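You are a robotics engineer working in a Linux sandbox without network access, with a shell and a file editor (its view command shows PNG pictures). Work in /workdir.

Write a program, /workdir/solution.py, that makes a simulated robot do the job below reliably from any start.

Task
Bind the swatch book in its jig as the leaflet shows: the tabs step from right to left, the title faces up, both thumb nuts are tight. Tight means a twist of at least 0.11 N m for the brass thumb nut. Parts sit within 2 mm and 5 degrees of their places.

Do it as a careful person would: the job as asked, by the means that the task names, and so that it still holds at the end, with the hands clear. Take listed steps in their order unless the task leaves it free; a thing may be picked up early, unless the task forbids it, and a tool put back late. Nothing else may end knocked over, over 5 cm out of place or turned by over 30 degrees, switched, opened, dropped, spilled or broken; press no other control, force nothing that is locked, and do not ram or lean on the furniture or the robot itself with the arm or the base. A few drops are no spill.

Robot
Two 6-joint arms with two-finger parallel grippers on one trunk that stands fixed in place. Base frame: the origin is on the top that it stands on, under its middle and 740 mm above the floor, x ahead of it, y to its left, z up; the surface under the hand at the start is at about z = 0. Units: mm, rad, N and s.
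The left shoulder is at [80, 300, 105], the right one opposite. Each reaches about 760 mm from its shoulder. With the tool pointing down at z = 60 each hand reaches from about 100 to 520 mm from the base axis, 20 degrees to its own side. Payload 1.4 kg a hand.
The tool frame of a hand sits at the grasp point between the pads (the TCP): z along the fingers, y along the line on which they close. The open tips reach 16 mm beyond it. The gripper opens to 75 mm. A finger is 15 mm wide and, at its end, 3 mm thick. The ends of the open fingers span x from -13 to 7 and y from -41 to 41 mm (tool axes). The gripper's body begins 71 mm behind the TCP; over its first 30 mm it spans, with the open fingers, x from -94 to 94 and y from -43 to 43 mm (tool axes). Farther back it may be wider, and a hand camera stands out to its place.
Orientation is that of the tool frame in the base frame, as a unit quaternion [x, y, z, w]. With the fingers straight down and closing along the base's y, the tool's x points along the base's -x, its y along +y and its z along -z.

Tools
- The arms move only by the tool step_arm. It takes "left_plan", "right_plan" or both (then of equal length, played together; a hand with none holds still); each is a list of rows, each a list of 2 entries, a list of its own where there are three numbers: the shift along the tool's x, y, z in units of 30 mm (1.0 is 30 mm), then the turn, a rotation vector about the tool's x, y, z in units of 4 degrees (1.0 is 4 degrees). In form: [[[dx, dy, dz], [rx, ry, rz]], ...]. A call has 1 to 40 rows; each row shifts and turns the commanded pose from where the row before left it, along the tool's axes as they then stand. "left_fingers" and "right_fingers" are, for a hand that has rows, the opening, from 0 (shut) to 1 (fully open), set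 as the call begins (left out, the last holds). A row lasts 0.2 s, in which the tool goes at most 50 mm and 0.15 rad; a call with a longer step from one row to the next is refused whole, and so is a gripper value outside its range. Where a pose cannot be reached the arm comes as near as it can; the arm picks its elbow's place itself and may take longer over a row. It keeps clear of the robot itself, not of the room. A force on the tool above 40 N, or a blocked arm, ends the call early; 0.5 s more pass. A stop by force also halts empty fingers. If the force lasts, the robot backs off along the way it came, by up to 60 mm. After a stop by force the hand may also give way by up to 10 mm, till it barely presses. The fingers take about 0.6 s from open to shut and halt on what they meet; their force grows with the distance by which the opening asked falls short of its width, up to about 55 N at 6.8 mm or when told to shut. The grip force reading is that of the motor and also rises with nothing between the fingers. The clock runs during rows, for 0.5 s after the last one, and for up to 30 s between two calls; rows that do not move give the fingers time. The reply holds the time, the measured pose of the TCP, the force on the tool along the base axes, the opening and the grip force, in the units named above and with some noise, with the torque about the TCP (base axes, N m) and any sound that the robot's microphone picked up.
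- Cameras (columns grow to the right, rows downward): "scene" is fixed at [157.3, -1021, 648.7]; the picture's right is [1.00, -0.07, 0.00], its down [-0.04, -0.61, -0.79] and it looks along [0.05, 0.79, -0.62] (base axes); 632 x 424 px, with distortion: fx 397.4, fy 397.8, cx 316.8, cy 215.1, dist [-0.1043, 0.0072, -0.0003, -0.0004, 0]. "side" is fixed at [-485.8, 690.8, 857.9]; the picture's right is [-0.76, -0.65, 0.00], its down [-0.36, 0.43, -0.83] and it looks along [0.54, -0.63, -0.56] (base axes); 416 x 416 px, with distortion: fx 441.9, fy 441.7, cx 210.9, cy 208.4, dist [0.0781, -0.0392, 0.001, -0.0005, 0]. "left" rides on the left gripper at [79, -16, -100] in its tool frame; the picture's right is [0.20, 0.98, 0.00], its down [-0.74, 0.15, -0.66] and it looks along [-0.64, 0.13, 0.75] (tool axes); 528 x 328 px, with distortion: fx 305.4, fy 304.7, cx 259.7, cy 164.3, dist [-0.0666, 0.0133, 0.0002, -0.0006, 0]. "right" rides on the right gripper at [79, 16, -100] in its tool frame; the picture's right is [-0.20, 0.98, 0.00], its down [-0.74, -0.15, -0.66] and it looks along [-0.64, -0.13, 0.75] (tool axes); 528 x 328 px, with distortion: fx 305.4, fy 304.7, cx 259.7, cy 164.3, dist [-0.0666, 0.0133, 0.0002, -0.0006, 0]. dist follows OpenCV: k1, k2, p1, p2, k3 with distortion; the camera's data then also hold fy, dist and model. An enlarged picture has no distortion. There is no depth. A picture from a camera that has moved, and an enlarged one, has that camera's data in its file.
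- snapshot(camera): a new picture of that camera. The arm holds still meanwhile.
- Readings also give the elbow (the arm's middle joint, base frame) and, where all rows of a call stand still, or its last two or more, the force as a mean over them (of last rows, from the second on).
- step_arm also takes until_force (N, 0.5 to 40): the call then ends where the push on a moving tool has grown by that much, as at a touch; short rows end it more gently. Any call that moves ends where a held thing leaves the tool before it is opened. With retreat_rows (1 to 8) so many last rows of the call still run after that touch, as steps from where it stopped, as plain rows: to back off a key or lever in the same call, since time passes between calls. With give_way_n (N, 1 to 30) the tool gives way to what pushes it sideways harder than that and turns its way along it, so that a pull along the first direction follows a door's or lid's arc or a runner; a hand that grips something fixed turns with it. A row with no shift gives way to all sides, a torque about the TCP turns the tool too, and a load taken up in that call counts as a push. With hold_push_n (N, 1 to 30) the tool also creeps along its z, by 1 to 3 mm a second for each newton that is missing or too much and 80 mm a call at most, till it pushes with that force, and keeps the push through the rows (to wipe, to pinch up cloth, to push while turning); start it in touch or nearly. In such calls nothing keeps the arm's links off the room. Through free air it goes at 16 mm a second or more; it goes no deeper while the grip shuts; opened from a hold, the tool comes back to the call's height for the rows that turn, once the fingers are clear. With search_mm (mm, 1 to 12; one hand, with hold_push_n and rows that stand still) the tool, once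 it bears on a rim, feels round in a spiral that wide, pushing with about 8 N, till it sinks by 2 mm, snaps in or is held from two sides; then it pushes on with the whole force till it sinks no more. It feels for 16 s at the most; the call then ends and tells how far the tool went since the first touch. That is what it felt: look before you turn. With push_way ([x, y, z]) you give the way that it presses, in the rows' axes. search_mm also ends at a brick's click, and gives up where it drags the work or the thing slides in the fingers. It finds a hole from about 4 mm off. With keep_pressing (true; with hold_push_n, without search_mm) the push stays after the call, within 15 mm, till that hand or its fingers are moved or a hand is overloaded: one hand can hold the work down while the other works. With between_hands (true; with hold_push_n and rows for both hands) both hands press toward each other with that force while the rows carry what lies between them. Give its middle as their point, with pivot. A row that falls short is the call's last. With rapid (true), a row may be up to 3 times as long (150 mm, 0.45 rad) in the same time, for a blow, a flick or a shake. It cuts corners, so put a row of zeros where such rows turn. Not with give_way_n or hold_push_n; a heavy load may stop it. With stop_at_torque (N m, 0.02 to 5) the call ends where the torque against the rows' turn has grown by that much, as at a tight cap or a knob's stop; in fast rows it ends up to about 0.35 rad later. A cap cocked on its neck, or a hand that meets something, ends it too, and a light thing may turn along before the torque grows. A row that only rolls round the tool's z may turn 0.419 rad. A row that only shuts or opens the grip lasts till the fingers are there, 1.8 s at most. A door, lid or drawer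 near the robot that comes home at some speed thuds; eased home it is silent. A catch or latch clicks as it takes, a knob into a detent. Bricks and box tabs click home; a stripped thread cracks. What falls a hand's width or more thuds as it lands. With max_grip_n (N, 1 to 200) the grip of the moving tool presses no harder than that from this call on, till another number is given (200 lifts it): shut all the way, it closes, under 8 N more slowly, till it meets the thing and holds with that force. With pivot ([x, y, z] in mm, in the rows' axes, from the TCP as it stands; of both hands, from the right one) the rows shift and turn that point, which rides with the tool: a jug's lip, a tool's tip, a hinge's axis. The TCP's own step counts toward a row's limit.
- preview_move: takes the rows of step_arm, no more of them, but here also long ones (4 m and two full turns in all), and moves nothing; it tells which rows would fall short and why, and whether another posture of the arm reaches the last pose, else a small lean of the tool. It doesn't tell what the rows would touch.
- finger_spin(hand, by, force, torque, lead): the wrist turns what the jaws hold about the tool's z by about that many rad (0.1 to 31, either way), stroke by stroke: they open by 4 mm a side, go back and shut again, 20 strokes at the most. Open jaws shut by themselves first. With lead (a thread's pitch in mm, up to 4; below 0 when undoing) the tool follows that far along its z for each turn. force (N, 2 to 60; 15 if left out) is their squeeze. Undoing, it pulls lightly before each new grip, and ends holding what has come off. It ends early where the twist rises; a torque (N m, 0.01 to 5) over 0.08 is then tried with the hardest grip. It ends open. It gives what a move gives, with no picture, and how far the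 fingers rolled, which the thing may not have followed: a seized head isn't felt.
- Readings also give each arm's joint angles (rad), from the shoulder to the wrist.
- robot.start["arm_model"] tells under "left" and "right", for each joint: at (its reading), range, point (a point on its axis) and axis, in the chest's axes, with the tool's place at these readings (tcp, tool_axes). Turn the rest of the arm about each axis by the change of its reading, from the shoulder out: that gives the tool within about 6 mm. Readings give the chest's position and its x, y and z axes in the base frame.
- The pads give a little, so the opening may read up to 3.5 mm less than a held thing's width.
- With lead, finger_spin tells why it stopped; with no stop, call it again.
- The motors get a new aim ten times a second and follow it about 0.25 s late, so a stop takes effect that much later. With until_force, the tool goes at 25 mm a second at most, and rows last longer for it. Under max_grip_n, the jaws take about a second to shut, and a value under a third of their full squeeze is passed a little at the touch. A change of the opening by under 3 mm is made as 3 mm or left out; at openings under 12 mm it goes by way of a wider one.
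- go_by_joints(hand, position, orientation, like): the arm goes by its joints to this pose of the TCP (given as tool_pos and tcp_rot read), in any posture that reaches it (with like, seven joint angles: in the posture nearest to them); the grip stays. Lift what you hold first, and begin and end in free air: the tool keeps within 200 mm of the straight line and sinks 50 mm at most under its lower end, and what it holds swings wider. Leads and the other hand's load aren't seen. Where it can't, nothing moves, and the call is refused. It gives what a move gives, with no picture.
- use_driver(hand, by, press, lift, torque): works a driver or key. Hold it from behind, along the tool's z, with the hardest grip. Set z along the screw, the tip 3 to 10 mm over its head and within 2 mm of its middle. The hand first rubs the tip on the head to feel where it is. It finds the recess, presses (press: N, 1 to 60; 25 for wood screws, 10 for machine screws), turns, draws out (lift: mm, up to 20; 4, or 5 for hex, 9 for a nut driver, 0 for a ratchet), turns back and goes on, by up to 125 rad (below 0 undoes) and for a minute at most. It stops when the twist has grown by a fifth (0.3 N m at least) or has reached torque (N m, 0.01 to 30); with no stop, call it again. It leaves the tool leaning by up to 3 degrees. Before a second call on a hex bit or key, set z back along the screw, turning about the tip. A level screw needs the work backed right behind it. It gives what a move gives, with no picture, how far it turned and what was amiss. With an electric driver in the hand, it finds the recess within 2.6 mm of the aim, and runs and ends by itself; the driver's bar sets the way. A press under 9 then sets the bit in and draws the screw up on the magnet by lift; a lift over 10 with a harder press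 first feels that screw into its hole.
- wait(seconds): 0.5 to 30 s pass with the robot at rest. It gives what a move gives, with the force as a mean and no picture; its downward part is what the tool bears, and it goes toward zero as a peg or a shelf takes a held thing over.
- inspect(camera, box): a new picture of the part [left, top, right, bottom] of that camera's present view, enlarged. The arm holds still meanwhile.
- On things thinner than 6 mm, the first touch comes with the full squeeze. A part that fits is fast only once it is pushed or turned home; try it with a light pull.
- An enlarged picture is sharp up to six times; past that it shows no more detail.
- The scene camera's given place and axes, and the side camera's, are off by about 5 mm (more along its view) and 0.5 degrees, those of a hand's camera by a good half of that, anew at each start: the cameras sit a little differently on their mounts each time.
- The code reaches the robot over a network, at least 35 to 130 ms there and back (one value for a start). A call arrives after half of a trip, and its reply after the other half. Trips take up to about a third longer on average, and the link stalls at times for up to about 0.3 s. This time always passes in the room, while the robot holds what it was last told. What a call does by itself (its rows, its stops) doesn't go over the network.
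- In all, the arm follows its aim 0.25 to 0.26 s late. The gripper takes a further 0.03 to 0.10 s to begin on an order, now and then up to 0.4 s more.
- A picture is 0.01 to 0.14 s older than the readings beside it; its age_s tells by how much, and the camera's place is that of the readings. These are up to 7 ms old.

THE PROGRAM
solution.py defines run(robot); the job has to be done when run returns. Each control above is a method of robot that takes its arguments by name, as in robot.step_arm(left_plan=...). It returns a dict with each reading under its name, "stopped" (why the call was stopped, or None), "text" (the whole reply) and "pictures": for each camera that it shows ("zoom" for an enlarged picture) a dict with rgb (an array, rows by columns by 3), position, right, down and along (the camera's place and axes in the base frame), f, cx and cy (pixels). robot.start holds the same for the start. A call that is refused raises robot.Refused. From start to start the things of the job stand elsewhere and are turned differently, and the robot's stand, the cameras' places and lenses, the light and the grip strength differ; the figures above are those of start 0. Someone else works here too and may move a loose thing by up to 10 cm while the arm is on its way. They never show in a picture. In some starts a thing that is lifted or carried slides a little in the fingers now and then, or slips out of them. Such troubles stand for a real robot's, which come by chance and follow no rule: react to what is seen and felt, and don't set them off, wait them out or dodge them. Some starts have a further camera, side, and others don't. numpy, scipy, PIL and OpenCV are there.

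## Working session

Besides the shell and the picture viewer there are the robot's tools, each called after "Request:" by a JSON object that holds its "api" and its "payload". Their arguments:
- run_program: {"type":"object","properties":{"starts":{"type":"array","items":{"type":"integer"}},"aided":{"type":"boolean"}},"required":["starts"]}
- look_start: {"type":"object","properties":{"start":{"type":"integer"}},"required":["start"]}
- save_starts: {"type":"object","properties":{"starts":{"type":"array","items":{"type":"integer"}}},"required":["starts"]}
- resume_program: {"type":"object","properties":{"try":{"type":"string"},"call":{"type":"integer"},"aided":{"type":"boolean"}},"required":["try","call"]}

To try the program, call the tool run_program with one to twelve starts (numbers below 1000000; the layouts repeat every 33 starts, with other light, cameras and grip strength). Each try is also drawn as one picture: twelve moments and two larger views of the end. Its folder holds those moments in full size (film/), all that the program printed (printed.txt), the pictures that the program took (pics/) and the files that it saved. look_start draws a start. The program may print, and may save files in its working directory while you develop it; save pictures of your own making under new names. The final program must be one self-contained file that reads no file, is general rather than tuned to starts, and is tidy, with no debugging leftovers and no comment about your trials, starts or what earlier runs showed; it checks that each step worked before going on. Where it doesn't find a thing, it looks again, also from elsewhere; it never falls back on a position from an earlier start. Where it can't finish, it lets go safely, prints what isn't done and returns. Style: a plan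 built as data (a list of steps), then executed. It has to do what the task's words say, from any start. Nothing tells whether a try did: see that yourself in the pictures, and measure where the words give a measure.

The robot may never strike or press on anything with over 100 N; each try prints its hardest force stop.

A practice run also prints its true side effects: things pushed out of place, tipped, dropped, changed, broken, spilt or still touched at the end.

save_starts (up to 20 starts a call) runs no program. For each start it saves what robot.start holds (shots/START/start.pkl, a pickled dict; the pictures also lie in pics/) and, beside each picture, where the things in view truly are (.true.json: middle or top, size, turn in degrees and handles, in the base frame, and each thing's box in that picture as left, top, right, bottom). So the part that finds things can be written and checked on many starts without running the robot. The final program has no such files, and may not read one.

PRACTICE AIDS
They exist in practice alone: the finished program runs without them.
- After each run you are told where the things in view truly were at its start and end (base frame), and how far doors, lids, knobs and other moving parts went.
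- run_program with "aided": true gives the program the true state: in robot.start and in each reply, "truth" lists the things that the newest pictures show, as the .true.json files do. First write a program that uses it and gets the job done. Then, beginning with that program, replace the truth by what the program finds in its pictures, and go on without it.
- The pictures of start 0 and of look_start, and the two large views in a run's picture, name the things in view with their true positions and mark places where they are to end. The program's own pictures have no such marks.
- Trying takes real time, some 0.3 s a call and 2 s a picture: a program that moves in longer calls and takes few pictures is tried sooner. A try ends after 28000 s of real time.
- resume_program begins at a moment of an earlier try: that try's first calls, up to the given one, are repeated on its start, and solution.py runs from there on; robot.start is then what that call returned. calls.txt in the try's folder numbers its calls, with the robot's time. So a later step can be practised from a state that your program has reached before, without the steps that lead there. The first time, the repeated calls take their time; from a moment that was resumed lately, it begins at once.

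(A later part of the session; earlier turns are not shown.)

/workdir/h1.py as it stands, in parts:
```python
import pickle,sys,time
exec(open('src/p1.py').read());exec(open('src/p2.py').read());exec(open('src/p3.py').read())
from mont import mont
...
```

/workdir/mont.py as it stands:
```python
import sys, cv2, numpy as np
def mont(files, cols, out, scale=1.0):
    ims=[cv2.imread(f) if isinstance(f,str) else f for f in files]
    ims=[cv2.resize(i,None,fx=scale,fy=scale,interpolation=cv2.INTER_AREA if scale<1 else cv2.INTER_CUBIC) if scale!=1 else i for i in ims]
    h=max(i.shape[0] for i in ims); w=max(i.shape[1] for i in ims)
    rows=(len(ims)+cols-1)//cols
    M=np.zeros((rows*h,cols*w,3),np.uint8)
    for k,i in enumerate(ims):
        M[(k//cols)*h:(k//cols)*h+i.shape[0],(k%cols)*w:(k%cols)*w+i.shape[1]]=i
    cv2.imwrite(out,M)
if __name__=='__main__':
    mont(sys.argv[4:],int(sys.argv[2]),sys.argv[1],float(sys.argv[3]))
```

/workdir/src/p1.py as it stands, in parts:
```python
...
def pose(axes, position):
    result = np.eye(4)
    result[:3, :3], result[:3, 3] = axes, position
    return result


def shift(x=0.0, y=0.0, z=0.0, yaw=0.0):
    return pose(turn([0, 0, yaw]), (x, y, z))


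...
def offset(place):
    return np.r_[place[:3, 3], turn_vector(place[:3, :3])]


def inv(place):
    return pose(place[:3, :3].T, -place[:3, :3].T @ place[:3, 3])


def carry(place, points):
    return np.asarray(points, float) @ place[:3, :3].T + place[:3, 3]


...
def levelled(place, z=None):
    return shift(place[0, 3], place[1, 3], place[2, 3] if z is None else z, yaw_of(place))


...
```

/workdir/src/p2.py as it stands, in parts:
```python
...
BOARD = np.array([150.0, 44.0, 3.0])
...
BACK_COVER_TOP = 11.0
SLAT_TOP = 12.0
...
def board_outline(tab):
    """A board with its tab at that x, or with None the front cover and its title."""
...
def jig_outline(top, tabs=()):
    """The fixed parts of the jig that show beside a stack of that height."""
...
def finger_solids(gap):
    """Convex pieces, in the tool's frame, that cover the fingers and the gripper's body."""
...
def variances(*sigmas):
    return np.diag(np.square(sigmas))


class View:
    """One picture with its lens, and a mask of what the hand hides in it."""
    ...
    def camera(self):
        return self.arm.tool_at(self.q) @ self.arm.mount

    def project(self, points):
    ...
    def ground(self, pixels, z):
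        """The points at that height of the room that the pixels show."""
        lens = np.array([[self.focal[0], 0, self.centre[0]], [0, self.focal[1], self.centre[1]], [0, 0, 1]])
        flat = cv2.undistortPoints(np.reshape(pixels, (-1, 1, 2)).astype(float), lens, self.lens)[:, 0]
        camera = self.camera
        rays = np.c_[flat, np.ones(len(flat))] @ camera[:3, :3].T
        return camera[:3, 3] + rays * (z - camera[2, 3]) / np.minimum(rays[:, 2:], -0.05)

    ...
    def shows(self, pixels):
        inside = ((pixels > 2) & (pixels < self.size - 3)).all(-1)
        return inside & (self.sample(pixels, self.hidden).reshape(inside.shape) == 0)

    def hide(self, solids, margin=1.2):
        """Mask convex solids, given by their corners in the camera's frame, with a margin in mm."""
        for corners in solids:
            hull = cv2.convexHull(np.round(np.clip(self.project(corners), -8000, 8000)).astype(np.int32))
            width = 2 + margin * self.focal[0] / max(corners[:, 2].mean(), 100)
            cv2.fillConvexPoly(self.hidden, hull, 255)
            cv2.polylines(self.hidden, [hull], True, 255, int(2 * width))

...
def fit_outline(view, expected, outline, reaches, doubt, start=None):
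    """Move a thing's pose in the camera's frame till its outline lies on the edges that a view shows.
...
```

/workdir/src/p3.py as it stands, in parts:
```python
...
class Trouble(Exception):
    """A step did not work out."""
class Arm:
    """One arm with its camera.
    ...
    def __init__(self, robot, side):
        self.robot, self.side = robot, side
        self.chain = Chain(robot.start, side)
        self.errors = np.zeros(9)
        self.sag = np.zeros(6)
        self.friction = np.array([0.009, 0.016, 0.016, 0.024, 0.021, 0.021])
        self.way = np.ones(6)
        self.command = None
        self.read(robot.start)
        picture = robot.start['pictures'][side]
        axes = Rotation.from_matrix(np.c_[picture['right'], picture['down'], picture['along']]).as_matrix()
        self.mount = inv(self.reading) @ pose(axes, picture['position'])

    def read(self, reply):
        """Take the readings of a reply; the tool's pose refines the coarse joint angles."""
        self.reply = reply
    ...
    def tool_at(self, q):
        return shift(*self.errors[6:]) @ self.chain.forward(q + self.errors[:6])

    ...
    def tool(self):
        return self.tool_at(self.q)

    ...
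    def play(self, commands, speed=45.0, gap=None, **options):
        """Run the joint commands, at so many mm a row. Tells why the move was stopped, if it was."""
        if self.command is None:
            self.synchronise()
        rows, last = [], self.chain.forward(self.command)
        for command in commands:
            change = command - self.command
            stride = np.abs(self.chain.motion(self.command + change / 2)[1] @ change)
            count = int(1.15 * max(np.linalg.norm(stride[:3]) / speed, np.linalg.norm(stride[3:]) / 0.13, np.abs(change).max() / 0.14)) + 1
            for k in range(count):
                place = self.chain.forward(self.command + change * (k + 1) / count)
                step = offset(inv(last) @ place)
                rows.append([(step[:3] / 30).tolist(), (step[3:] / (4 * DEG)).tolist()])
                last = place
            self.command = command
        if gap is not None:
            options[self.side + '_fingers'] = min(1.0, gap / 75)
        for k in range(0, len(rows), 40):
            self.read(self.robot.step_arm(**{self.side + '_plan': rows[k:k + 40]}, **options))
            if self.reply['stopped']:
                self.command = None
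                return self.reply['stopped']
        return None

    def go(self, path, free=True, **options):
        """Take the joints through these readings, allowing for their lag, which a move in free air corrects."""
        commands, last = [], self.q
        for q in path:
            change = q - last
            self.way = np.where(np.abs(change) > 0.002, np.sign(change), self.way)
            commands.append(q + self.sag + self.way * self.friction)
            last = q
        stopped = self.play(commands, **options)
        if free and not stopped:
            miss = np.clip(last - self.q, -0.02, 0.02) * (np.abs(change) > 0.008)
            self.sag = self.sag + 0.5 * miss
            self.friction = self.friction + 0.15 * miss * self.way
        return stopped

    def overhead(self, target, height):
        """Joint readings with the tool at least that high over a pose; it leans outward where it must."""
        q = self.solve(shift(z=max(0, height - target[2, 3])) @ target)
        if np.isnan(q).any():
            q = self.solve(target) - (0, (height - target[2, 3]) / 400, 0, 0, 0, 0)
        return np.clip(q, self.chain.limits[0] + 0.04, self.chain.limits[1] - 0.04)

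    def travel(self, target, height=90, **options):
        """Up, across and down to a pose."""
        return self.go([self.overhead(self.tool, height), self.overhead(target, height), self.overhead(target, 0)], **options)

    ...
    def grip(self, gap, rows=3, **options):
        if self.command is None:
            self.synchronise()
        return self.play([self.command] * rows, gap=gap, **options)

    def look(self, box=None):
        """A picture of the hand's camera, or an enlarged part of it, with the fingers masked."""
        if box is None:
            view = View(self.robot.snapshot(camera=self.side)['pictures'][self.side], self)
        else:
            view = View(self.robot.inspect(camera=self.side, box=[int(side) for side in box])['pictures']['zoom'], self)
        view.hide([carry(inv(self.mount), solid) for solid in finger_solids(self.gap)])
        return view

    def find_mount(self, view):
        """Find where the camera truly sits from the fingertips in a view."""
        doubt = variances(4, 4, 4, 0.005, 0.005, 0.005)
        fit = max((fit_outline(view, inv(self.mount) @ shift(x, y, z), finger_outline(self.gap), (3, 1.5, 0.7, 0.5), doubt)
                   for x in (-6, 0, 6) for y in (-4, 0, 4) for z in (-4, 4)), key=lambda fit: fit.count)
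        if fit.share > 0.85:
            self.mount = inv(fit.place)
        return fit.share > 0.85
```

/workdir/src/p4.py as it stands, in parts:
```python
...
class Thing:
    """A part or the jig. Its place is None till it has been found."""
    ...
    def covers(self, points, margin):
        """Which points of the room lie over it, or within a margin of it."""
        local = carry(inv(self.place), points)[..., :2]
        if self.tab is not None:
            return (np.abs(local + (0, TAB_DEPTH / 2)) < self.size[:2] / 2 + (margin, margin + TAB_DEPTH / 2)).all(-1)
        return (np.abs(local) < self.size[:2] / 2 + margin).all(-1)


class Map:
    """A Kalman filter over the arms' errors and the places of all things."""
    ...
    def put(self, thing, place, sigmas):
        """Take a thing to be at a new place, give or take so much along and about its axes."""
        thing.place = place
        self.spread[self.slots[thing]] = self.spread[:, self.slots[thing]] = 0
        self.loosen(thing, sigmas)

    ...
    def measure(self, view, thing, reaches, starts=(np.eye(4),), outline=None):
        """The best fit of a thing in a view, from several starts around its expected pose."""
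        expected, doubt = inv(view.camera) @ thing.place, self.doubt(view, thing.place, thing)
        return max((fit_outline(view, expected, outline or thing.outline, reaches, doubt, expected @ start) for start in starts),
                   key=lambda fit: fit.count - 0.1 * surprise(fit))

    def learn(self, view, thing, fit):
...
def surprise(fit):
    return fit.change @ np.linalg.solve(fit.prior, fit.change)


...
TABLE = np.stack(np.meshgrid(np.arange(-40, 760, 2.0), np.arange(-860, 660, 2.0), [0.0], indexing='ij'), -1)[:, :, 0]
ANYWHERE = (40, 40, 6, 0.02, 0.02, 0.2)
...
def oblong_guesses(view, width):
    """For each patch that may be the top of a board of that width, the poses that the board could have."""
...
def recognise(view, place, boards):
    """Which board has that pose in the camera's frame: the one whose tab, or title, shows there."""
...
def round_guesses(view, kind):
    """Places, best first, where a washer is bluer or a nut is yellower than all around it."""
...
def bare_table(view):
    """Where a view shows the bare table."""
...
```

```bash
cd /workdir; python3 - <<'E'
s=open('src/p3.py').read()
s=s.replace('''        self.mount = inv(self.reading) @ pose(axes, picture['position'])
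''','''        self.mount = inv(self.reading) @ pose(axes, picture['position'])
        self.first_view = View(picture, self)
        self.parked = False
''')
a=s.index("    def look(self"); b=s.index("    def find_mount")
s=s[:a]+'''    def masked(self, picture):
        view = View(picture, self)
        view.hide([carry(inv(self.mount), solid) for solid in finger_solids(self.gap)])
        return view

    def look(self):
        return self.masked(self.robot.snapshot(camera=self.side)['pictures'][self.side])

    def zoom(self, point, width):
        """An enlarged picture of so many mm around a point of the room."""
        lens, point = self.first_view, carry(inv(self.tool @ self.mount), point)
        size = lens.size * np.clip(lens.focal[0] * width / point[2] / lens.size[0], 1 / 6, 1)
        corner = np.clip(lens.project(point) - size / 2, 0, lens.size - size)
        box = [int(side) for side in np.r_[corner, corner + size]]
        return self.masked(self.robot.inspect(camera=self.side, box=box)['pictures']['zoom'])

'''+s[b:]
s=s.replace('''        """Run the joint commands, at so many mm a row. Tells why the move was stopped, if it was."""
''','''        """Run the joint commands, at so many mm a row."""
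''')
s=s.replace('''                self.command = None
                return self.reply['stopped']
        return None
''','''                self.command = None
                raise Trouble(f"the {self.side} arm was stopped: {self.reply['stopped']}")
''')
s=s.replace('''        commands, last = [], self.q
''','''        if np.isnan(path).any():
            raise Trouble(f'the {self.side} arm cannot reach that far')
        self.parked = False
        commands, last = [], self.q
''')
s=s.replace('''        stopped = self.play(commands, **options)
        if free and not stopped:''','''        self.play(commands, **options)
        if free:''')
s=s.replace('''            self.friction = self.friction + 0.15 * miss * self.way
        return stopped
''','''            self.friction = self.friction + 0.15 * miss * self.way
''')
s=s.replace("return self.go(","self.go(").replace("return self.play(","self.play(")
open('src/p3.py','w').write(s)
E
cat > src/p5.py <<'E'
# ---------------------------------------------------------------- the survey

TUCKED = np.array([-0.1, 1.6, 1.5, 1.57, 0.0])
SURVEYING = np.array([-0.1, 1.6, 1.5, 2.27, -1.57])
BEARINGS = {'right': np.arange(1.4, -1.1, -0.4), 'left': np.arange(1.4, -0.3, -0.4)}
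PARKED = np.array([-0.7, -0.3, 1.9, 1.5, 1.57, 0.0])


class Workplace:
    """The arms, the things, and what is known of their places."""

    def __init__(self, robot, parts):
        self.robot, self.parts = robot, parts
        self.arms = [Arm(robot, side) for side in ('right', 'left')]
        self.jig = Thing('jig', 'jig', np.array([230.0, 90.0, 8.0]), jig_outline(BACK_COVER_TOP))
        self.things = [self.jig] + parts
        self.map = Map(self.arms, self.things)
        self.bare = np.zeros(TABLE.shape[:2], bool)
        self.surveys = 0

    def raise_arm(self, arm, posture, **options):
        """Take an arm up from the table to a posture."""
        path = [posture]
        if arm.tool[2, 3] < 170:
            path = [arm.overhead(arm.tool, 110), np.r_[arm.q[0], TUCKED], posture]
        arm.go(path, **options)

    def park(self, arm):
        if not arm.parked:
            self.raise_arm(arm, PARKED)
            arm.parked = True

    def engage(self, arm):
        """Clear the way for one arm."""
        for other in self.arms:
            if other is not arm:
                self.park(other)

    def look_from(self, arm, posture):
        self.engage(arm)
        self.raise_arm(arm, posture, gap=0)

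    def survey(self):
        """Look over the table from above, each time from other places, and put all loose things on the map."""
        swing = np.array([(0, 0, 0), (-0.2, 0.15, -0.25), (-0.1, -0.15, 0.1)])[self.surveys % 3]
        self.surveys += 1
        for part in self.parts:
            if part.loose:
                part.place = None
        views = []
        for arm in self.arms:
            for bearing in BEARINGS[arm.side]:
                self.look_from(arm, np.r_[bearing, SURVEYING] + np.r_[swing, 0, 0, 0])
                views.append(arm.look())
                self.sight_oblongs(views[-1])
        for view in views:
            if any(thing.place is None for thing in self.things if thing.kind in ('board', 'jig')):
                self.sight_oblongs(view)
        self.bare = np.any([bare_table(view) for view in views], 0)
        self.views = views
        for kind in ('nut', 'washer'):
            self.sight_rounds(views, kind)

    def sight(self, view, thing, seen):
        """Put a thing on the map, or correct the map by it, from its pose in the camera's frame."""
        place = view.camera @ seen
        fit = None if thing.place is None else self.map.measure(view, thing, (2, 1), [inv(thing.place) @ place])
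        if fit is None or fit.share < 0.7 or surprise(fit) > 40:
            if thing.place is not None and not thing.loose:
                return False
            height = {'jig': 0, 'nut': 0}.get(thing.kind, SLAT_TOP)
            start = levelled(place, height)
            check = fit_outline(view, inv(view.camera) @ start, thing.outline, (2, 1),
                                self.map.doubt(view, start) + variances(*ANYWHERE), seen)
            if check.share < 0.75:
                return False
            self.map.put(thing, start, ANYWHERE if thing.loose else (40, 40, 0.1, 0.001, 0.001, 0.2))
            fit = self.map.measure(view, thing, (2, 1), [inv(start) @ view.camera @ check.place])
        self.map.learn(view, thing, fit)
        return True

    def sight_oblongs(self, view):
        """Find the jig and the loose boards that a view shows."""
        boards = [part for part in self.parts if part.kind == 'board']
        seen = []
        for kind, width, height, outline in (('jig', 56, 0, self.jig.outline), ('board', BOARD[1], SLAT_TOP, plain_outline)):
            for guesses in oblong_guesses(view, width):
                if any(thing.covers(guesses[0][:3, 3], 0) for thing in seen):
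                    continue
                guesses = [shift(z=height) @ guess for guess in guesses]
                doubt = self.map.doubt(view, guesses[0]) + variances(*ANYWHERE)
                fits = [fit_outline(view, inv(view.camera) @ guess, outline, (8, 4, 2, 1),
                                    self.map.doubt(view, guess) + variances(*ANYWHERE)) for guess in guesses]
                fit = max(fits, key=lambda fit: fit.count)
                if fit.share > 0.78 and fit.count > (150 if kind == 'jig' else 80):
                    thing = self.jig if kind == 'jig' else recognise(view, fit.place, boards)
                    if thing and (thing.loose or thing is self.jig) and self.sight(view, thing, fit.place):
                        seen.append(thing)

    def sight_rounds(self, views, kind):
        pass

E
cat > src/e8.py <<'E'
import pickle
NAMES='black purple blue teal green yellow orange red white'.split()
def run(robot):
    boards=[Thing(n,'board',BOARD,board_outline(67-16.75*i),67-16.75*i) for i,n in enumerate(NAMES)]+[Thing('brown','board',BOARD,board_outline(None))]
    W=Workplace(robot,boards)
    print([a.find_mount(a.first_view) for a in W.arms])
    W.survey()
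    print([t.name for t in W.things if t.place is None], None if W.jig.place is None else np.round(offset(W.jig.place),2))
    pickle.dump(([(v.arm.side,v.q,v.image.astype(np.uint8),v.hidden) for v in W.views],robot.start),open('sv.pkl','wb'))
E
cd src; cat p1.py p2.py p3.py p4.py p5.py e8.py > ../solution.py
```

```text
(no output)
```

Request:
{"api": "run_program", "payload": {"starts": [1,2,4,12,20,27]}}

```text
start 1: the program ran to its end; ended at 45 s after 28 calls; force stops 0; side effects: none; picture: runs/012_start1/film.png
truly, at the start (base frame, mm): black swatch board middle [252.0, -369.0, 14.0], turned -159.0 degrees; purple swatch board middle [254.0, 300.0, 14.0], turned 164.0 degrees; blue swatch board middle [399.0, -241.0, 14.0], turned 20.0 degrees; teal swatch board middle [425.0, 240.0, 14.0], turned -15.0 degrees; green swatch board middle [225.0, -287.0, 14.0], turned -161.0 degrees; yellow swatch board middle [277.0, 383.0, 14.0], turned 166.0 degrees; orange swatch board middle [426.0, -322.0, 14.0], turned 17.0 degrees; red swatch board middle [228.0, 206.0, 14.0], turned -18.0 degrees; white swatch board middle [284.0, -461.0, 14.0], turned 18.0 degrees; brown front cover middle [449.0, 329.0, 14.0], turned -18.0 degrees; silver washer middle [405.0, -414.0, 14.0], turned -71.0 degrees; brass thumb nut middle [408.0, -68.0, 6.0], turned 165.0 degrees; brass thumb nut middle [397.0, -136.0, 6.0], turned 108.0 degrees; slatted rest middle [340.0, 270.0, 6.0], turned -106.0 degrees; slatted rest middle [340.0, -345.0, 6.0], turned -71.0 degrees; leaflet middle [653.0, -97.0, 133.0], turned -88.0 degrees
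truly, at the end (base frame, mm): black swatch board middle [252.0, -369.0, 14.0], turned -159.0 degrees; purple swatch board middle [254.0, 300.0, 14.0], turned 164.0 degrees; blue swatch board middle [399.0, -241.0, 14.0], turned 20.0 degrees; teal swatch board middle [425.0, 240.0, 14.0], turned -15.0 degrees; green swatch board middle [225.0, -287.0, 14.0], turned -161.0 degrees; yellow swatch board middle [277.0, 383.0, 14.0], turned 166.0 degrees; orange swatch board middle [426.0, -322.0, 14.0], turned 17.0 degrees; red swatch board middle [228.0, 206.0, 14.0], turned -18.0 degrees; white swatch board middle [284.0, -461.0, 14.0], turned 18.0 degrees; brown front cover middle [449.0, 329.0, 14.0], turned -18.0 degrees; silver washer middle [355.0, 177.0, 14.0], turned -106.0 degrees; silver washer middle [405.0, -414.0, 14.0], turned -71.0 degrees; brass thumb nut middle [408.0, -68.0, 6.0], turned 165.0 degrees; brass thumb nut middle [397.0, -136.0, 6.0], turned 108.0 degrees; slatted rest middle [340.0, -345.0, 6.0], turned -71.0 degrees; slatted rest middle [340.0, 270.0, 6.0], turned -106.0 degrees
[True, True]
['jig', 'brown'] None

start 2: the program ran to its end; ended at 47 s after 28 calls; force stops 0; side effects: none; picture: runs/012_start2/film.png
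truly, at the start (base frame, mm): black swatch board middle [233.0, -277.0, 14.0], turned 177.0 degrees; purple swatch board middle [222.0, 267.0, 14.0], turned -173.0 degrees; blue swatch board middle [419.0, -217.0, 14.0], turned -4.0 degrees; teal swatch board middle [402.0, 278.0, 14.0], turned 8.0 degrees; green swatch board middle [240.0, -191.0, 14.0], turned 175.0 degrees; yellow swatch board middle [211.0, 352.0, 14.0], turned -171.0 degrees; orange swatch board middle [411.0, -303.0, 14.0], turned -7.0 degrees; red swatch board middle [235.0, 169.0, 14.0], turned 5.0 degrees; white swatch board middle [225.0, -375.0, 14.0], turned -6.0 degrees; brown front cover middle [390.0, 369.0, 14.0], turned 5.0 degrees; silver washer middle [363.0, 192.0, 14.0], turned -83.0 degrees; silver washer middle [355.0, -379.0, 14.0], turned -95.0 degrees; brass thumb nut middle [413.0, -60.0, 6.0], turned -6.0 degrees; brass thumb nut middle [379.0, -121.0, 6.0], turned -160.0 degrees; slatted rest middle [322.0, -290.0, 6.0], turned -95.0 degrees; slatted rest middle [312.0, 272.0, 6.0], turned -83.0 degrees
truly, at the end (base frame, mm): black swatch board middle [233.0, -277.0, 14.0], turned 177.0 degrees; purple swatch board middle [222.0, 267.0, 14.0], turned -173.0 degrees; blue swatch board middle [419.0, -217.0, 14.0], turned -4.0 degrees; teal swatch board middle [402.0, 278.0, 14.0], turned 8.0 degrees; green swatch board middle [240.0, -191.0, 14.0], turned 175.0 degrees; yellow swatch board middle [211.0, 352.0, 14.0], turned -171.0 degrees; orange swatch board middle [411.0, -303.0, 14.0], turned -7.0 degrees; red swatch board middle [235.0, 169.0, 14.0], turned 5.0 degrees; white swatch board middle [225.0, -375.0, 14.0], turned -6.0 degrees; brown front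 cover middle [390.0, 369.0, 14.0], turned 5.0 degrees; silver washer middle [363.0, 192.0, 14.0], turned -83.0 degrees; silver washer middle [355.0, -379.0, 14.0], turned -95.0 degrees; brass thumb nut middle [413.0, -60.0, 6.0], turned -6.0 degrees; brass thumb nut middle [379.0, -121.0, 6.0], turned -160.0 degrees; slatted rest middle [322.0, -290.0, 6.0], turned -95.0 degrees; slatted rest middle [312.0, 272.0, 6.0], turned -83.0 degrees
[True, True]
[] [259.16 -21.2   -0.    -0.     0.    -1.57]

start 4: the program ran to its end; ended at 47 s after 29 calls; force stops 0; side effects: none; picture: runs/012_start4/film.png
truly, at the start (base frame, mm): black swatch board middle [250.0, -519.0, 14.0], turned 178.0 degrees; purple swatch board middle [177.0, 100.0, 14.0], turned 156.0 degrees; blue swatch board middle [435.0, -459.0, 14.0], turned -3.0 degrees; teal swatch board middle [337.0, 17.0, 14.0], turned -23.0 degrees; green swatch board middle [257.0, -434.0, 14.0], turned 176.0 degrees; yellow swatch board middle [211.0, 179.0, 14.0], turned 158.0 degrees; orange swatch board middle [429.0, -545.0, 14.0], turned -6.0 degrees; red swatch board middle [138.0, 10.0, 14.0], turned -26.0 degrees; white swatch board middle [243.0, -617.0, 14.0], turned -5.0 degrees; brown front cover middle [374.0, 101.0, 14.0], turned -26.0 degrees; silver washer middle [260.0, -37.0, 14.0], turned -114.0 degrees; silver washer middle [373.0, -621.0, 14.0], turned -94.0 degrees; brass thumb nut middle [508.0, -212.0, 6.0], turned 168.0 degrees; brass thumb nut middle [378.0, -280.0, 6.0], turned 47.0 degrees; slatted rest middle [340.0, -532.0, 6.0], turned -94.0 degrees; slatted rest middle [257.0, 58.0, 6.0], turned -114.0 degrees
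truly, at the end (base frame, mm): black swatch board middle [250.0, -519.0, 14.0], turned 178.0 degrees; purple swatch board middle [177.0, 100.0, 14.0], turned 156.0 degrees; blue swatch board middle [435.0, -459.0, 14.0], turned -3.0 degrees; teal swatch board middle [337.0, 17.0, 14.0], turned -23.0 degrees; green swatch board middle [257.0, -434.0, 14.0], turned 176.0 degrees; yellow swatch board middle [211.0, 179.0, 14.0], turned 158.0 degrees; orange swatch board middle [429.0, -545.0, 14.0], turned -6.0 degrees; red swatch board middle [138.0, 10.0, 14.0], turned -26.0 degrees; white swatch board middle [243.0, -617.0, 14.0], turned -5.0 degrees; brown front cover middle [374.0, 101.0, 14.0], turned -26.0 degrees; silver washer middle [260.0, -37.0, 14.0], turned -114.0 degrees; silver washer middle [373.0, -621.0, 14.0], turned -94.0 degrees; brass thumb nut middle [508.0, -212.0, 6.0], turned 168.0 degrees; brass thumb nut middle [378.0, -280.0, 6.0], turned 47.0 degrees; slatted rest middle [340.0, -532.0, 6.0], turned -94.0 degrees; back cover middle [264.0, -220.0, 30.0], turned -90.0 degrees
[True, True]
['red'] [ 268.82 -217.81   -0.     -0.     -0.     -1.58]

start 12: the program ran to its end; ended at 46 s after 28 calls; force stops 0; side effects: none; picture: runs/012_start12/film.png
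truly, at the start (base frame, mm): black swatch board middle [218.0, -286.0, 14.0], turned 178.0 degrees; purple swatch board middle [250.0, 334.0, 14.0], turned -166.0 degrees; blue swatch board middle [404.0, -225.0, 14.0], turned -3.0 degrees; teal swatch board middle [428.0, 365.0, 14.0], turned 15.0 degrees; green swatch board middle [225.0, -200.0, 14.0], turned 176.0 degrees; yellow swatch board middle [230.0, 418.0, 14.0], turned -164.0 degrees; orange swatch board middle [397.0, -311.0, 14.0], turned -6.0 degrees; red swatch board middle [273.0, 239.0, 14.0], turned 12.0 degrees; white swatch board middle [212.0, -384.0, 14.0], turned -5.0 degrees; brown front cover middle [406.0, 455.0, 14.0], turned 12.0 degrees; silver washer middle [398.0, 276.0, 14.0], turned -76.0 degrees; silver washer middle [342.0, -387.0, 14.0], turned -94.0 degrees; brass thumb nut middle [361.0, -1.0, 6.0], turned 109.0 degrees; brass thumb nut middle [442.0, -91.0, 6.0], turned -104.0 degrees; slatted rest middle [339.0, 350.0, 6.0], turned -76.0 degrees; slatted rest middle [308.0, -298.0, 6.0], turned -94.0 degrees
truly, at the end (base frame, mm): black swatch board middle [218.0, -286.0, 14.0], turned 178.0 degrees; purple swatch board middle [250.0, 334.0, 14.0], turned -166.0 degrees; blue swatch board middle [404.0, -225.0, 14.0], turned -3.0 degrees; teal swatch board middle [428.0, 365.0, 14.0], turned 15.0 degrees; green swatch board middle [225.0, -200.0, 14.0], turned 176.0 degrees; yellow swatch board middle [230.0, 418.0, 14.0], turned -164.0 degrees; orange swatch board middle [397.0, -311.0, 14.0], turned -6.0 degrees; red swatch board middle [273.0, 239.0, 14.0], turned 12.0 degrees; white swatch board middle [212.0, -384.0, 14.0], turned -5.0 degrees; brown front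 cover middle [406.0, 455.0, 14.0], turned 12.0 degrees; silver washer middle [398.0, 276.0, 14.0], turned -76.0 degrees; silver washer middle [342.0, -387.0, 14.0], turned -94.0 degrees; brass thumb nut middle [361.0, -1.0, 6.0], turned 109.0 degrees; brass thumb nut middle [442.0, -91.0, 6.0], turned -104.0 degrees; slatted rest middle [308.0, -298.0, 6.0], turned -94.0 degrees; slatted rest middle [339.0, 350.0, 6.0], turned -76.0 degrees
[True, True]
['jig'] None

start 20: the program ran to its end; ended at 44 s after 29 calls; force stops 0; side effects: none; picture: runs/012_start20/film.png
truly, at the start (base frame, mm): black swatch board middle [527.0, -463.0, 14.0], turned -129.0 degrees; purple swatch board middle [165.0, 20.0, 14.0], turned -139.0 degrees; blue swatch board middle [591.0, -278.0, 14.0], turned 50.0 degrees; teal swatch board middle [308.0, 129.0, 14.0], turned 42.0 degrees; green swatch board middle [463.0, -406.0, 14.0], turned -131.0 degrees; yellow swatch board middle [108.0, 84.0, 14.0], turned -137.0 degrees; orange swatch board middle [655.0, -335.0, 14.0], turned 47.0 degrees; red swatch board middle [229.0, -54.0, 14.0], turned 39.0 degrees; white swatch board middle [601.0, -527.0, 14.0], turned 48.0 degrees; brown front cover middle [248.0, 198.0, 14.0], turned 39.0 degrees; silver washer middle [323.0, 36.0, 14.0], turned -49.0 degrees; silver washer middle [683.0, -426.0, 14.0], turned -41.0 degrees; brass thumb nut middle [443.0, -98.0, 6.0], turned -34.0 degrees; brass thumb nut middle [495.0, -199.0, 6.0], turned -99.0 degrees; binding post carton middle [339.0, 453.0, 30.0], turned -48.0 degrees; slatted rest middle [236.0, 74.0, 6.0], turned -49.0 degrees
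truly, at the end (base frame, mm): black swatch board middle [527.0, -463.0, 14.0], turned -129.0 degrees; purple swatch board middle [165.0, 20.0, 14.0], turned -139.0 degrees; blue swatch board middle [591.0, -278.0, 14.0], turned 50.0 degrees; teal swatch board middle [308.0, 129.0, 14.0], turned 42.0 degrees; green swatch board middle [463.0, -406.0, 14.0], turned -131.0 degrees; yellow swatch board middle [108.0, 84.0, 14.0], turned -137.0 degrees; orange swatch board middle [655.0, -335.0, 14.0], turned 47.0 degrees; red swatch board middle [229.0, -54.0, 14.0], turned 39.0 degrees; white swatch board middle [601.0, -527.0, 14.0], turned 48.0 degrees; brown front cover middle [248.0, 198.0, 14.0], turned 39.0 degrees; silver washer middle [323.0, 36.0, 14.0], turned -49.0 degrees; silver washer middle [683.0, -426.0, 14.0], turned -41.0 degrees; brass thumb nut middle [443.0, -98.0, 6.0], turned -34.0 degrees; brass thumb nut middle [495.0, -199.0, 6.0], turned -99.0 degrees; binding post carton middle [339.0, 453.0, 30.0], turned -48.0 degrees; back cover middle [342.0, -181.0, 30.0], turned -45.0 degrees
[True, True]
['purple'] [ 353.24 -181.42    0.     -0.      0.     -0.79]

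start 27: the program ran to its end; ended at 49 s after 28 calls; force stops 0; side effects: none; picture: runs/012_start27/film.png
truly, at the start (base frame, mm): black swatch board middle [230.0, -270.0, 14.0], turned -174.0 degrees; purple swatch board middle [252.0, 345.0, 14.0], turned 168.0 degrees; blue swatch board middle [404.0, -184.0, 14.0], turned 5.0 degrees; teal swatch board middle [425.0, 295.0, 14.0], turned -11.0 degrees; green swatch board middle [224.0, -184.0, 14.0], turned -176.0 degrees; yellow swatch board middle [269.0, 429.0, 14.0], turned 170.0 degrees; orange swatch board middle [410.0, -269.0, 14.0], turned 2.0 degrees; red swatch board middle [231.0, 249.0, 14.0], turned -14.0 degrees; white swatch board middle [237.0, -368.0, 14.0], turned 3.0 degrees; brown front cover middle [444.0, 385.0, 14.0], turned -14.0 degrees; silver washer middle [359.0, 228.0, 14.0], turned -102.0 degrees; silver washer middle [366.0, -353.0, 14.0], turned -86.0 degrees; brass thumb nut middle [504.0, 5.0, 6.0], turned -105.0 degrees; slatted rest middle [338.0, 320.0, 6.0], turned -102.0 degrees; slatted rest middle [320.0, -270.0, 6.0], turned -86.0 degrees; cloth offcut carton middle [675.0, -410.0, 55.0], turned -88.0 degrees
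truly, at the end (base frame, mm): black swatch board middle [230.0, -270.0, 14.0], turned -174.0 degrees; purple swatch board middle [252.0, 345.0, 14.0], turned 168.0 degrees; blue swatch board middle [404.0, -184.0, 14.0], turned 5.0 degrees; teal swatch board middle [425.0, 295.0, 14.0], turned -11.0 degrees; green swatch board middle [224.0, -184.0, 14.0], turned -176.0 degrees; yellow swatch board middle [269.0, 429.0, 14.0], turned 170.0 degrees; orange swatch board middle [410.0, -269.0, 14.0], turned 2.0 degrees; red swatch board middle [231.0, 249.0, 14.0], turned -14.0 degrees; white swatch board middle [237.0, -368.0, 14.0], turned 3.0 degrees; brown front cover middle [444.0, 385.0, 14.0], turned -14.0 degrees; silver washer middle [359.0, 228.0, 14.0], turned -102.0 degrees; silver washer middle [366.0, -353.0, 14.0], turned -86.0 degrees; brass thumb nut middle [382.0, 45.0, 6.0], turned 38.0 degrees; slatted rest middle [320.0, -270.0, 6.0], turned -86.0 degrees; slatted rest middle [338.0, 320.0, 6.0], turned -102.0 degrees
[True, True]
[] [ 2.738e+02  3.015e+01 -1.000e-02 -0.000e+00  0.000e+00 -1.580e+00]
```

```bash
cd /workdir; python3 - <<'E'
import pickle,cv2,numpy as np
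from mont import mont
ims=[]
for s,ks in ((12,(0,1,7,8)),(1,(0,1,7,8,9,10)),(4,(0,7,8)),(20,(0,7,8))):
    d,st=pickle.load(open(f'runs/012_start{s}/sv.pkl','rb'))
    for k in ks:
        im=d[k][2][...,::-1].copy(); im[d[k][3]>0]//=2; cv2.putText(im,f'{s}:{k}',(5,320),0,0.8,(0,255,255),2); ims.append(im)
mont(ims,4,'v/sv.png',0.8)
E
```

```text
(no output)
```

View /workdir/v/sv.png

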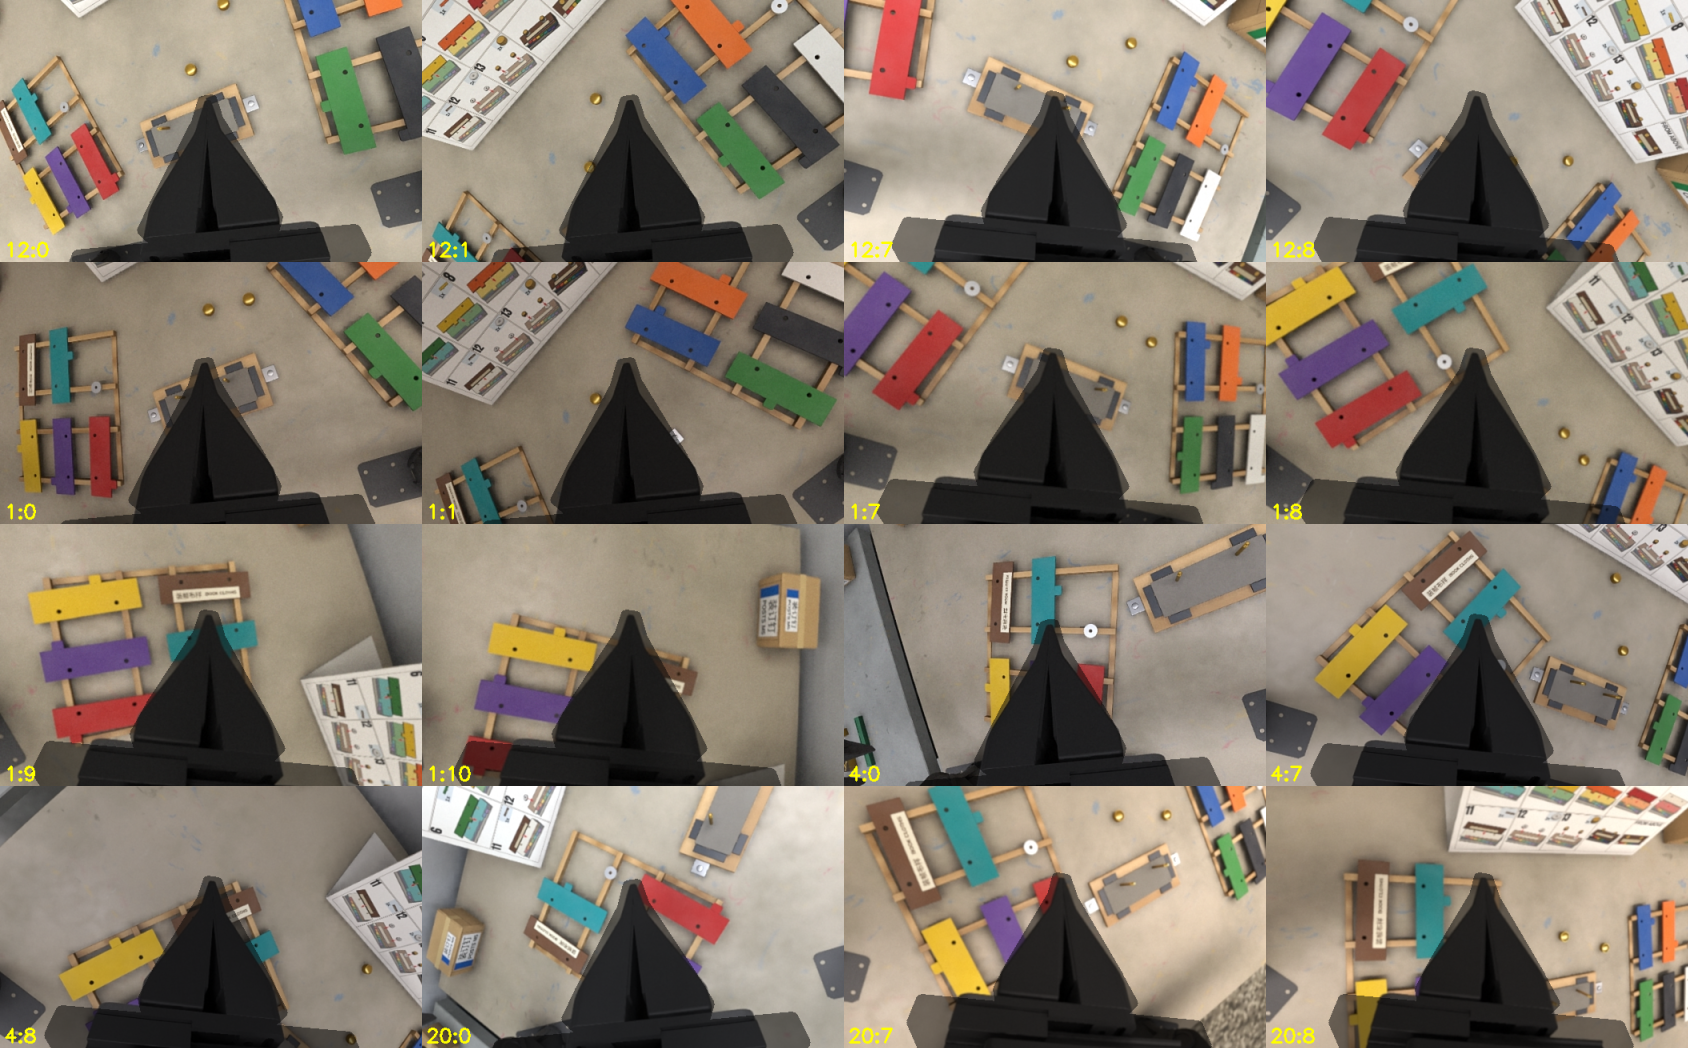

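```bash
cd /workdir; cat > h4.py <<'E'
import pickle,sys,time,json,glob,warnings
for p in '12345': exec(open(f'src/p{p}.py').read())
np.set_printoptions(precision=2,suppress=True,linewidth=200)
class R: pass
NAMES='black purple blue teal green yellow orange red white'.split()
def truth(s):
    T=[]
    for f in glob.glob(f'shots/{s%33}/pics/*.true.json'):
        for t in json.load(open(f))['things']:
            if not any(u['name']==t['name'] and np.allclose(u['centre'],t['centre'],atol=2) for u in T): T.append(t)
    return T
def load(path):
    d,st=pickle.load(open(path,'rb')); r=R(); r.start=st
    boards=[Thing(n,'board',BOARD,board_outline(67-16.75*i),67-16.75*i) for i,n in enumerate(NAMES)]+[Thing('brown','board',BOARD,board_outline(None))]
    W=Workplace(r,boards); views=[]
    for a in W.arms: a.find_mount(a.first_view)
    for side,q,im,hid in d:
        a=W.arms[side=='left']; a.q=q; v=View(dict(st['pictures'][side],rgb=im),a); v.hidden=hid; views.append(v); W.sight_oblongs(v)
    return W,views
if __name__=='__main__':
  for s in (1,2,4,12,20,27):
    W,views=load(f'runs/012_start{s}/sv.pkl'); T=truth(s)
    print(s,[t.name for t in W.things if t.place is None])
    if s==1:
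        a=W.arms[0]; a.errors*=0
        for q in ([.9,-.1,1.6,1.5,2.27,-1.57],[.9,-.1,1.6,1.5,.87,1.57]):
            views[0].q=np.array(q); print(a.tool_at(views[0].q)[:3,3],views[0].camera[:3,3],views[0].ground(np.array([[100,60],[264,60],[430,60],[264,0],[264,110]]),0)[:,:2].round().tolist())
        continue
    for kind,key,out,z in (('washer','silv',washer_outline,12),('nut','bras',nut_outline,0)):
        L=[]
        for k,v in enumerate(views):
            for a,p in round_guesses(v,kind):
                if any(t.place is not None and t.covers(p,5) for t in W.things): continue
                P=shift(*p[:2],z); f=fit_outline(v,inv(v.camera)@P,out,(3,1.5),W.map.doubt(v,P)+variances(3,3,1,.01,.01,.01))
                ok=any(u['name'][:4]==key and np.linalg.norm(p[:2]-u['centre'][:2])<22 for u in T)
                L.append((f.share,'%s%d:%.2f/%.2f(%d,%d)'%('*' if ok else '',k,a,f.share,*p[:2])))
        print('  ',kind,' '.join(x[1] for x in sorted(L)[::-1][:14]),len(L))
E
python3 h4.py 2>&1 | cut -c1-420
```

```text
1 ['jig', 'brown']
[ 330.86 -185.13  273.69] [ 307.53 -211.48  396.09] [[680.0, -67.0], [464.0, -230.0], [305.0, -356.0], [518.0, -290.0], [420.0, -180.0]]
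[110.22 -10.13 273.93] [111.5  -11.85 401.27] [[-137.0, -51.0], [26.0, 96.0], [190.0, 251.0], [-30.0, 156.0], [71.0, 47.0]]
2 []
   washer *8:0.14/1.00(358,190) *7:0.13/1.00(356,188) *3:0.10/1.00(350,-384) *2:0.16/1.00(350,-382) *1:0.14/1.00(358,194) *1:0.13/1.00(350,-378) *0:0.14/1.00(356,194) 1:0.09/0.75(432,366) 0:0.10/0.70(430,366) 3:0.10/0.63(698,-192) 2:0.11/0.63(690,-226) 2:0.10/0.63(718,-40) 2:0.11/0.62(688,-122) 9:0.06/0.53(434,362) 43
   nut *0:0.42/1.00(370,-122) *0:0.43/0.96(404,-60) *7:0.40/0.95(404,-64) *1:0.45/0.95(406,-62) *8:0.40/0.93(408,-62) *8:0.40/0.93(374,-126) *7:0.40/0.93(370,-126) 1:0.44/0.70(650,-78) 2:0.39/0.66(646,-56) 2:0.32/0.63(730,98) 1:0.30/0.62(738,54) 8:0.28/0.57(652,-164) 12
4 ['red']
   washer *4:0.13/1.00(376,-618) *0:0.12/1.00(264,-36) 4:0.13/0.70(714,-404) 3:0.11/0.70(696,-428) 3:0.12/0.62(698,-326) 3:0.11/0.58(734,-250) 5:0.08/0.57(378,-844) 4:0.12/0.57(484,-610) 2:0.10/0.55(692,-254) 2:0.14/0.53(724,-292) 4:0.09/0.52(586,-424) 2:0.13/0.47(708,-64) 2:0.12/0.47(692,-354) 1:0.13/0.47(726,-20) 51
   nut *7:0.42/0.98(382,-286) *1:0.49/0.98(508,-214) *8:0.43/0.96(516,-210) *2:0.50/0.96(508,-214) *7:0.44/0.93(514,-218) *1:0.51/0.93(380,-280) *2:0.50/0.82(380,-278) 3:0.45/0.77(658,-254) 2:0.42/0.77(652,-278) 2:0.28/0.70(740,-160) 11:0.30/0.46(670,638) 11:0.31/0.27(736,642) 12
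12 ['jig']
   washer *9:0.11/1.00(396,282) *8:0.14/1.00(396,278) *7:0.13/1.00(336,-388) *3:0.13/1.00(342,-386) *2:0.11/1.00(342,-384) *1:0.12/1.00(394,282) *0:0.12/0.97(390,280) 0:0.12/0.75(262,134) 7:0.12/0.72(264,-70) 2:0.09/0.72(700,-62) 2:0.09/0.68(696,-170) 0:0.13/0.67(264,-74) 7:0.12/0.62(266,138) 3:0.08/0.62(704,-136) 53
   nut *7:0.42/1.00(356,0) *1:0.42/1.00(438,-90) *8:0.41/0.98(438,-88) *7:0.40/0.98(434,-90) *0:0.44/0.96(354,2) 9:0.31/0.80(664,-128) 2:0.37/0.68(660,0) 1:0.46/0.68(660,-22) 8:0.39/0.64(666,-104) 4:0.40/0.57(612,-800) 10
20 ['purple']
   washer *7:0.19/1.00(338,30) *0:0.14/1.00(338,42) *3:0.14/0.93(696,-430) *4:0.15/0.87(692,-434) 2:0.14/0.53(704,174) 1:0.13/0.53(714,144) 8:0.09/0.50(452,-48) 1:0.07/0.47(556,334) 1:0.10/0.45(450,-58) 1:0.07/0.43(638,220) 1:0.08/0.40(550,364) 7:0.09/0.38(448,-56) 9:0.12/0.37(558,142) 2:0.08/0.32(722,-72) 24
   nut 2:0.45/1.00(684,112) 1:0.48/1.00(692,92) *1:0.40/0.96(508,-200) *1:0.40/0.95(458,-98) *7:0.29/0.91(458,-108) *2:0.37/0.91(508,-202) *8:0.26/0.89(460,-102) 9:0.39/0.54(638,88) 9:0.30/0.30(662,60) 9
27 []
   washer *9:0.14/1.00(368,230) *8:0.16/1.00(376,-352) *8:0.14/1.00(372,230) *7:0.15/1.00(372,-360) *2:0.16/1.00(374,-352) *1:0.16/1.00(374,-350) *0:0.13/1.00(368,242) 8:0.13/0.75(736,-198) 9:0.06/0.67(708,84) 2:0.10/0.62(724,-60) 9:0.12/0.58(726,-224) 1:0.12/0.55(726,14) 8:0.14/0.53(726,10) 2:0.09/0.53(718,44) 55
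   nut 0:0.44/1.00(388,52) 7:0.44/0.95(390,42) *2:0.44/0.95(512,6) *8:0.46/0.93(514,8) *1:0.47/0.93(512,8) 1:0.47/0.91(390,50) 9:0.29/0.79(674,-28) 2:0.31/0.73(672,98) 1:0.43/0.70(680,76) 8:0.39/0.66(684,-8) 4:0.36/0.43(624,-808) 11
```

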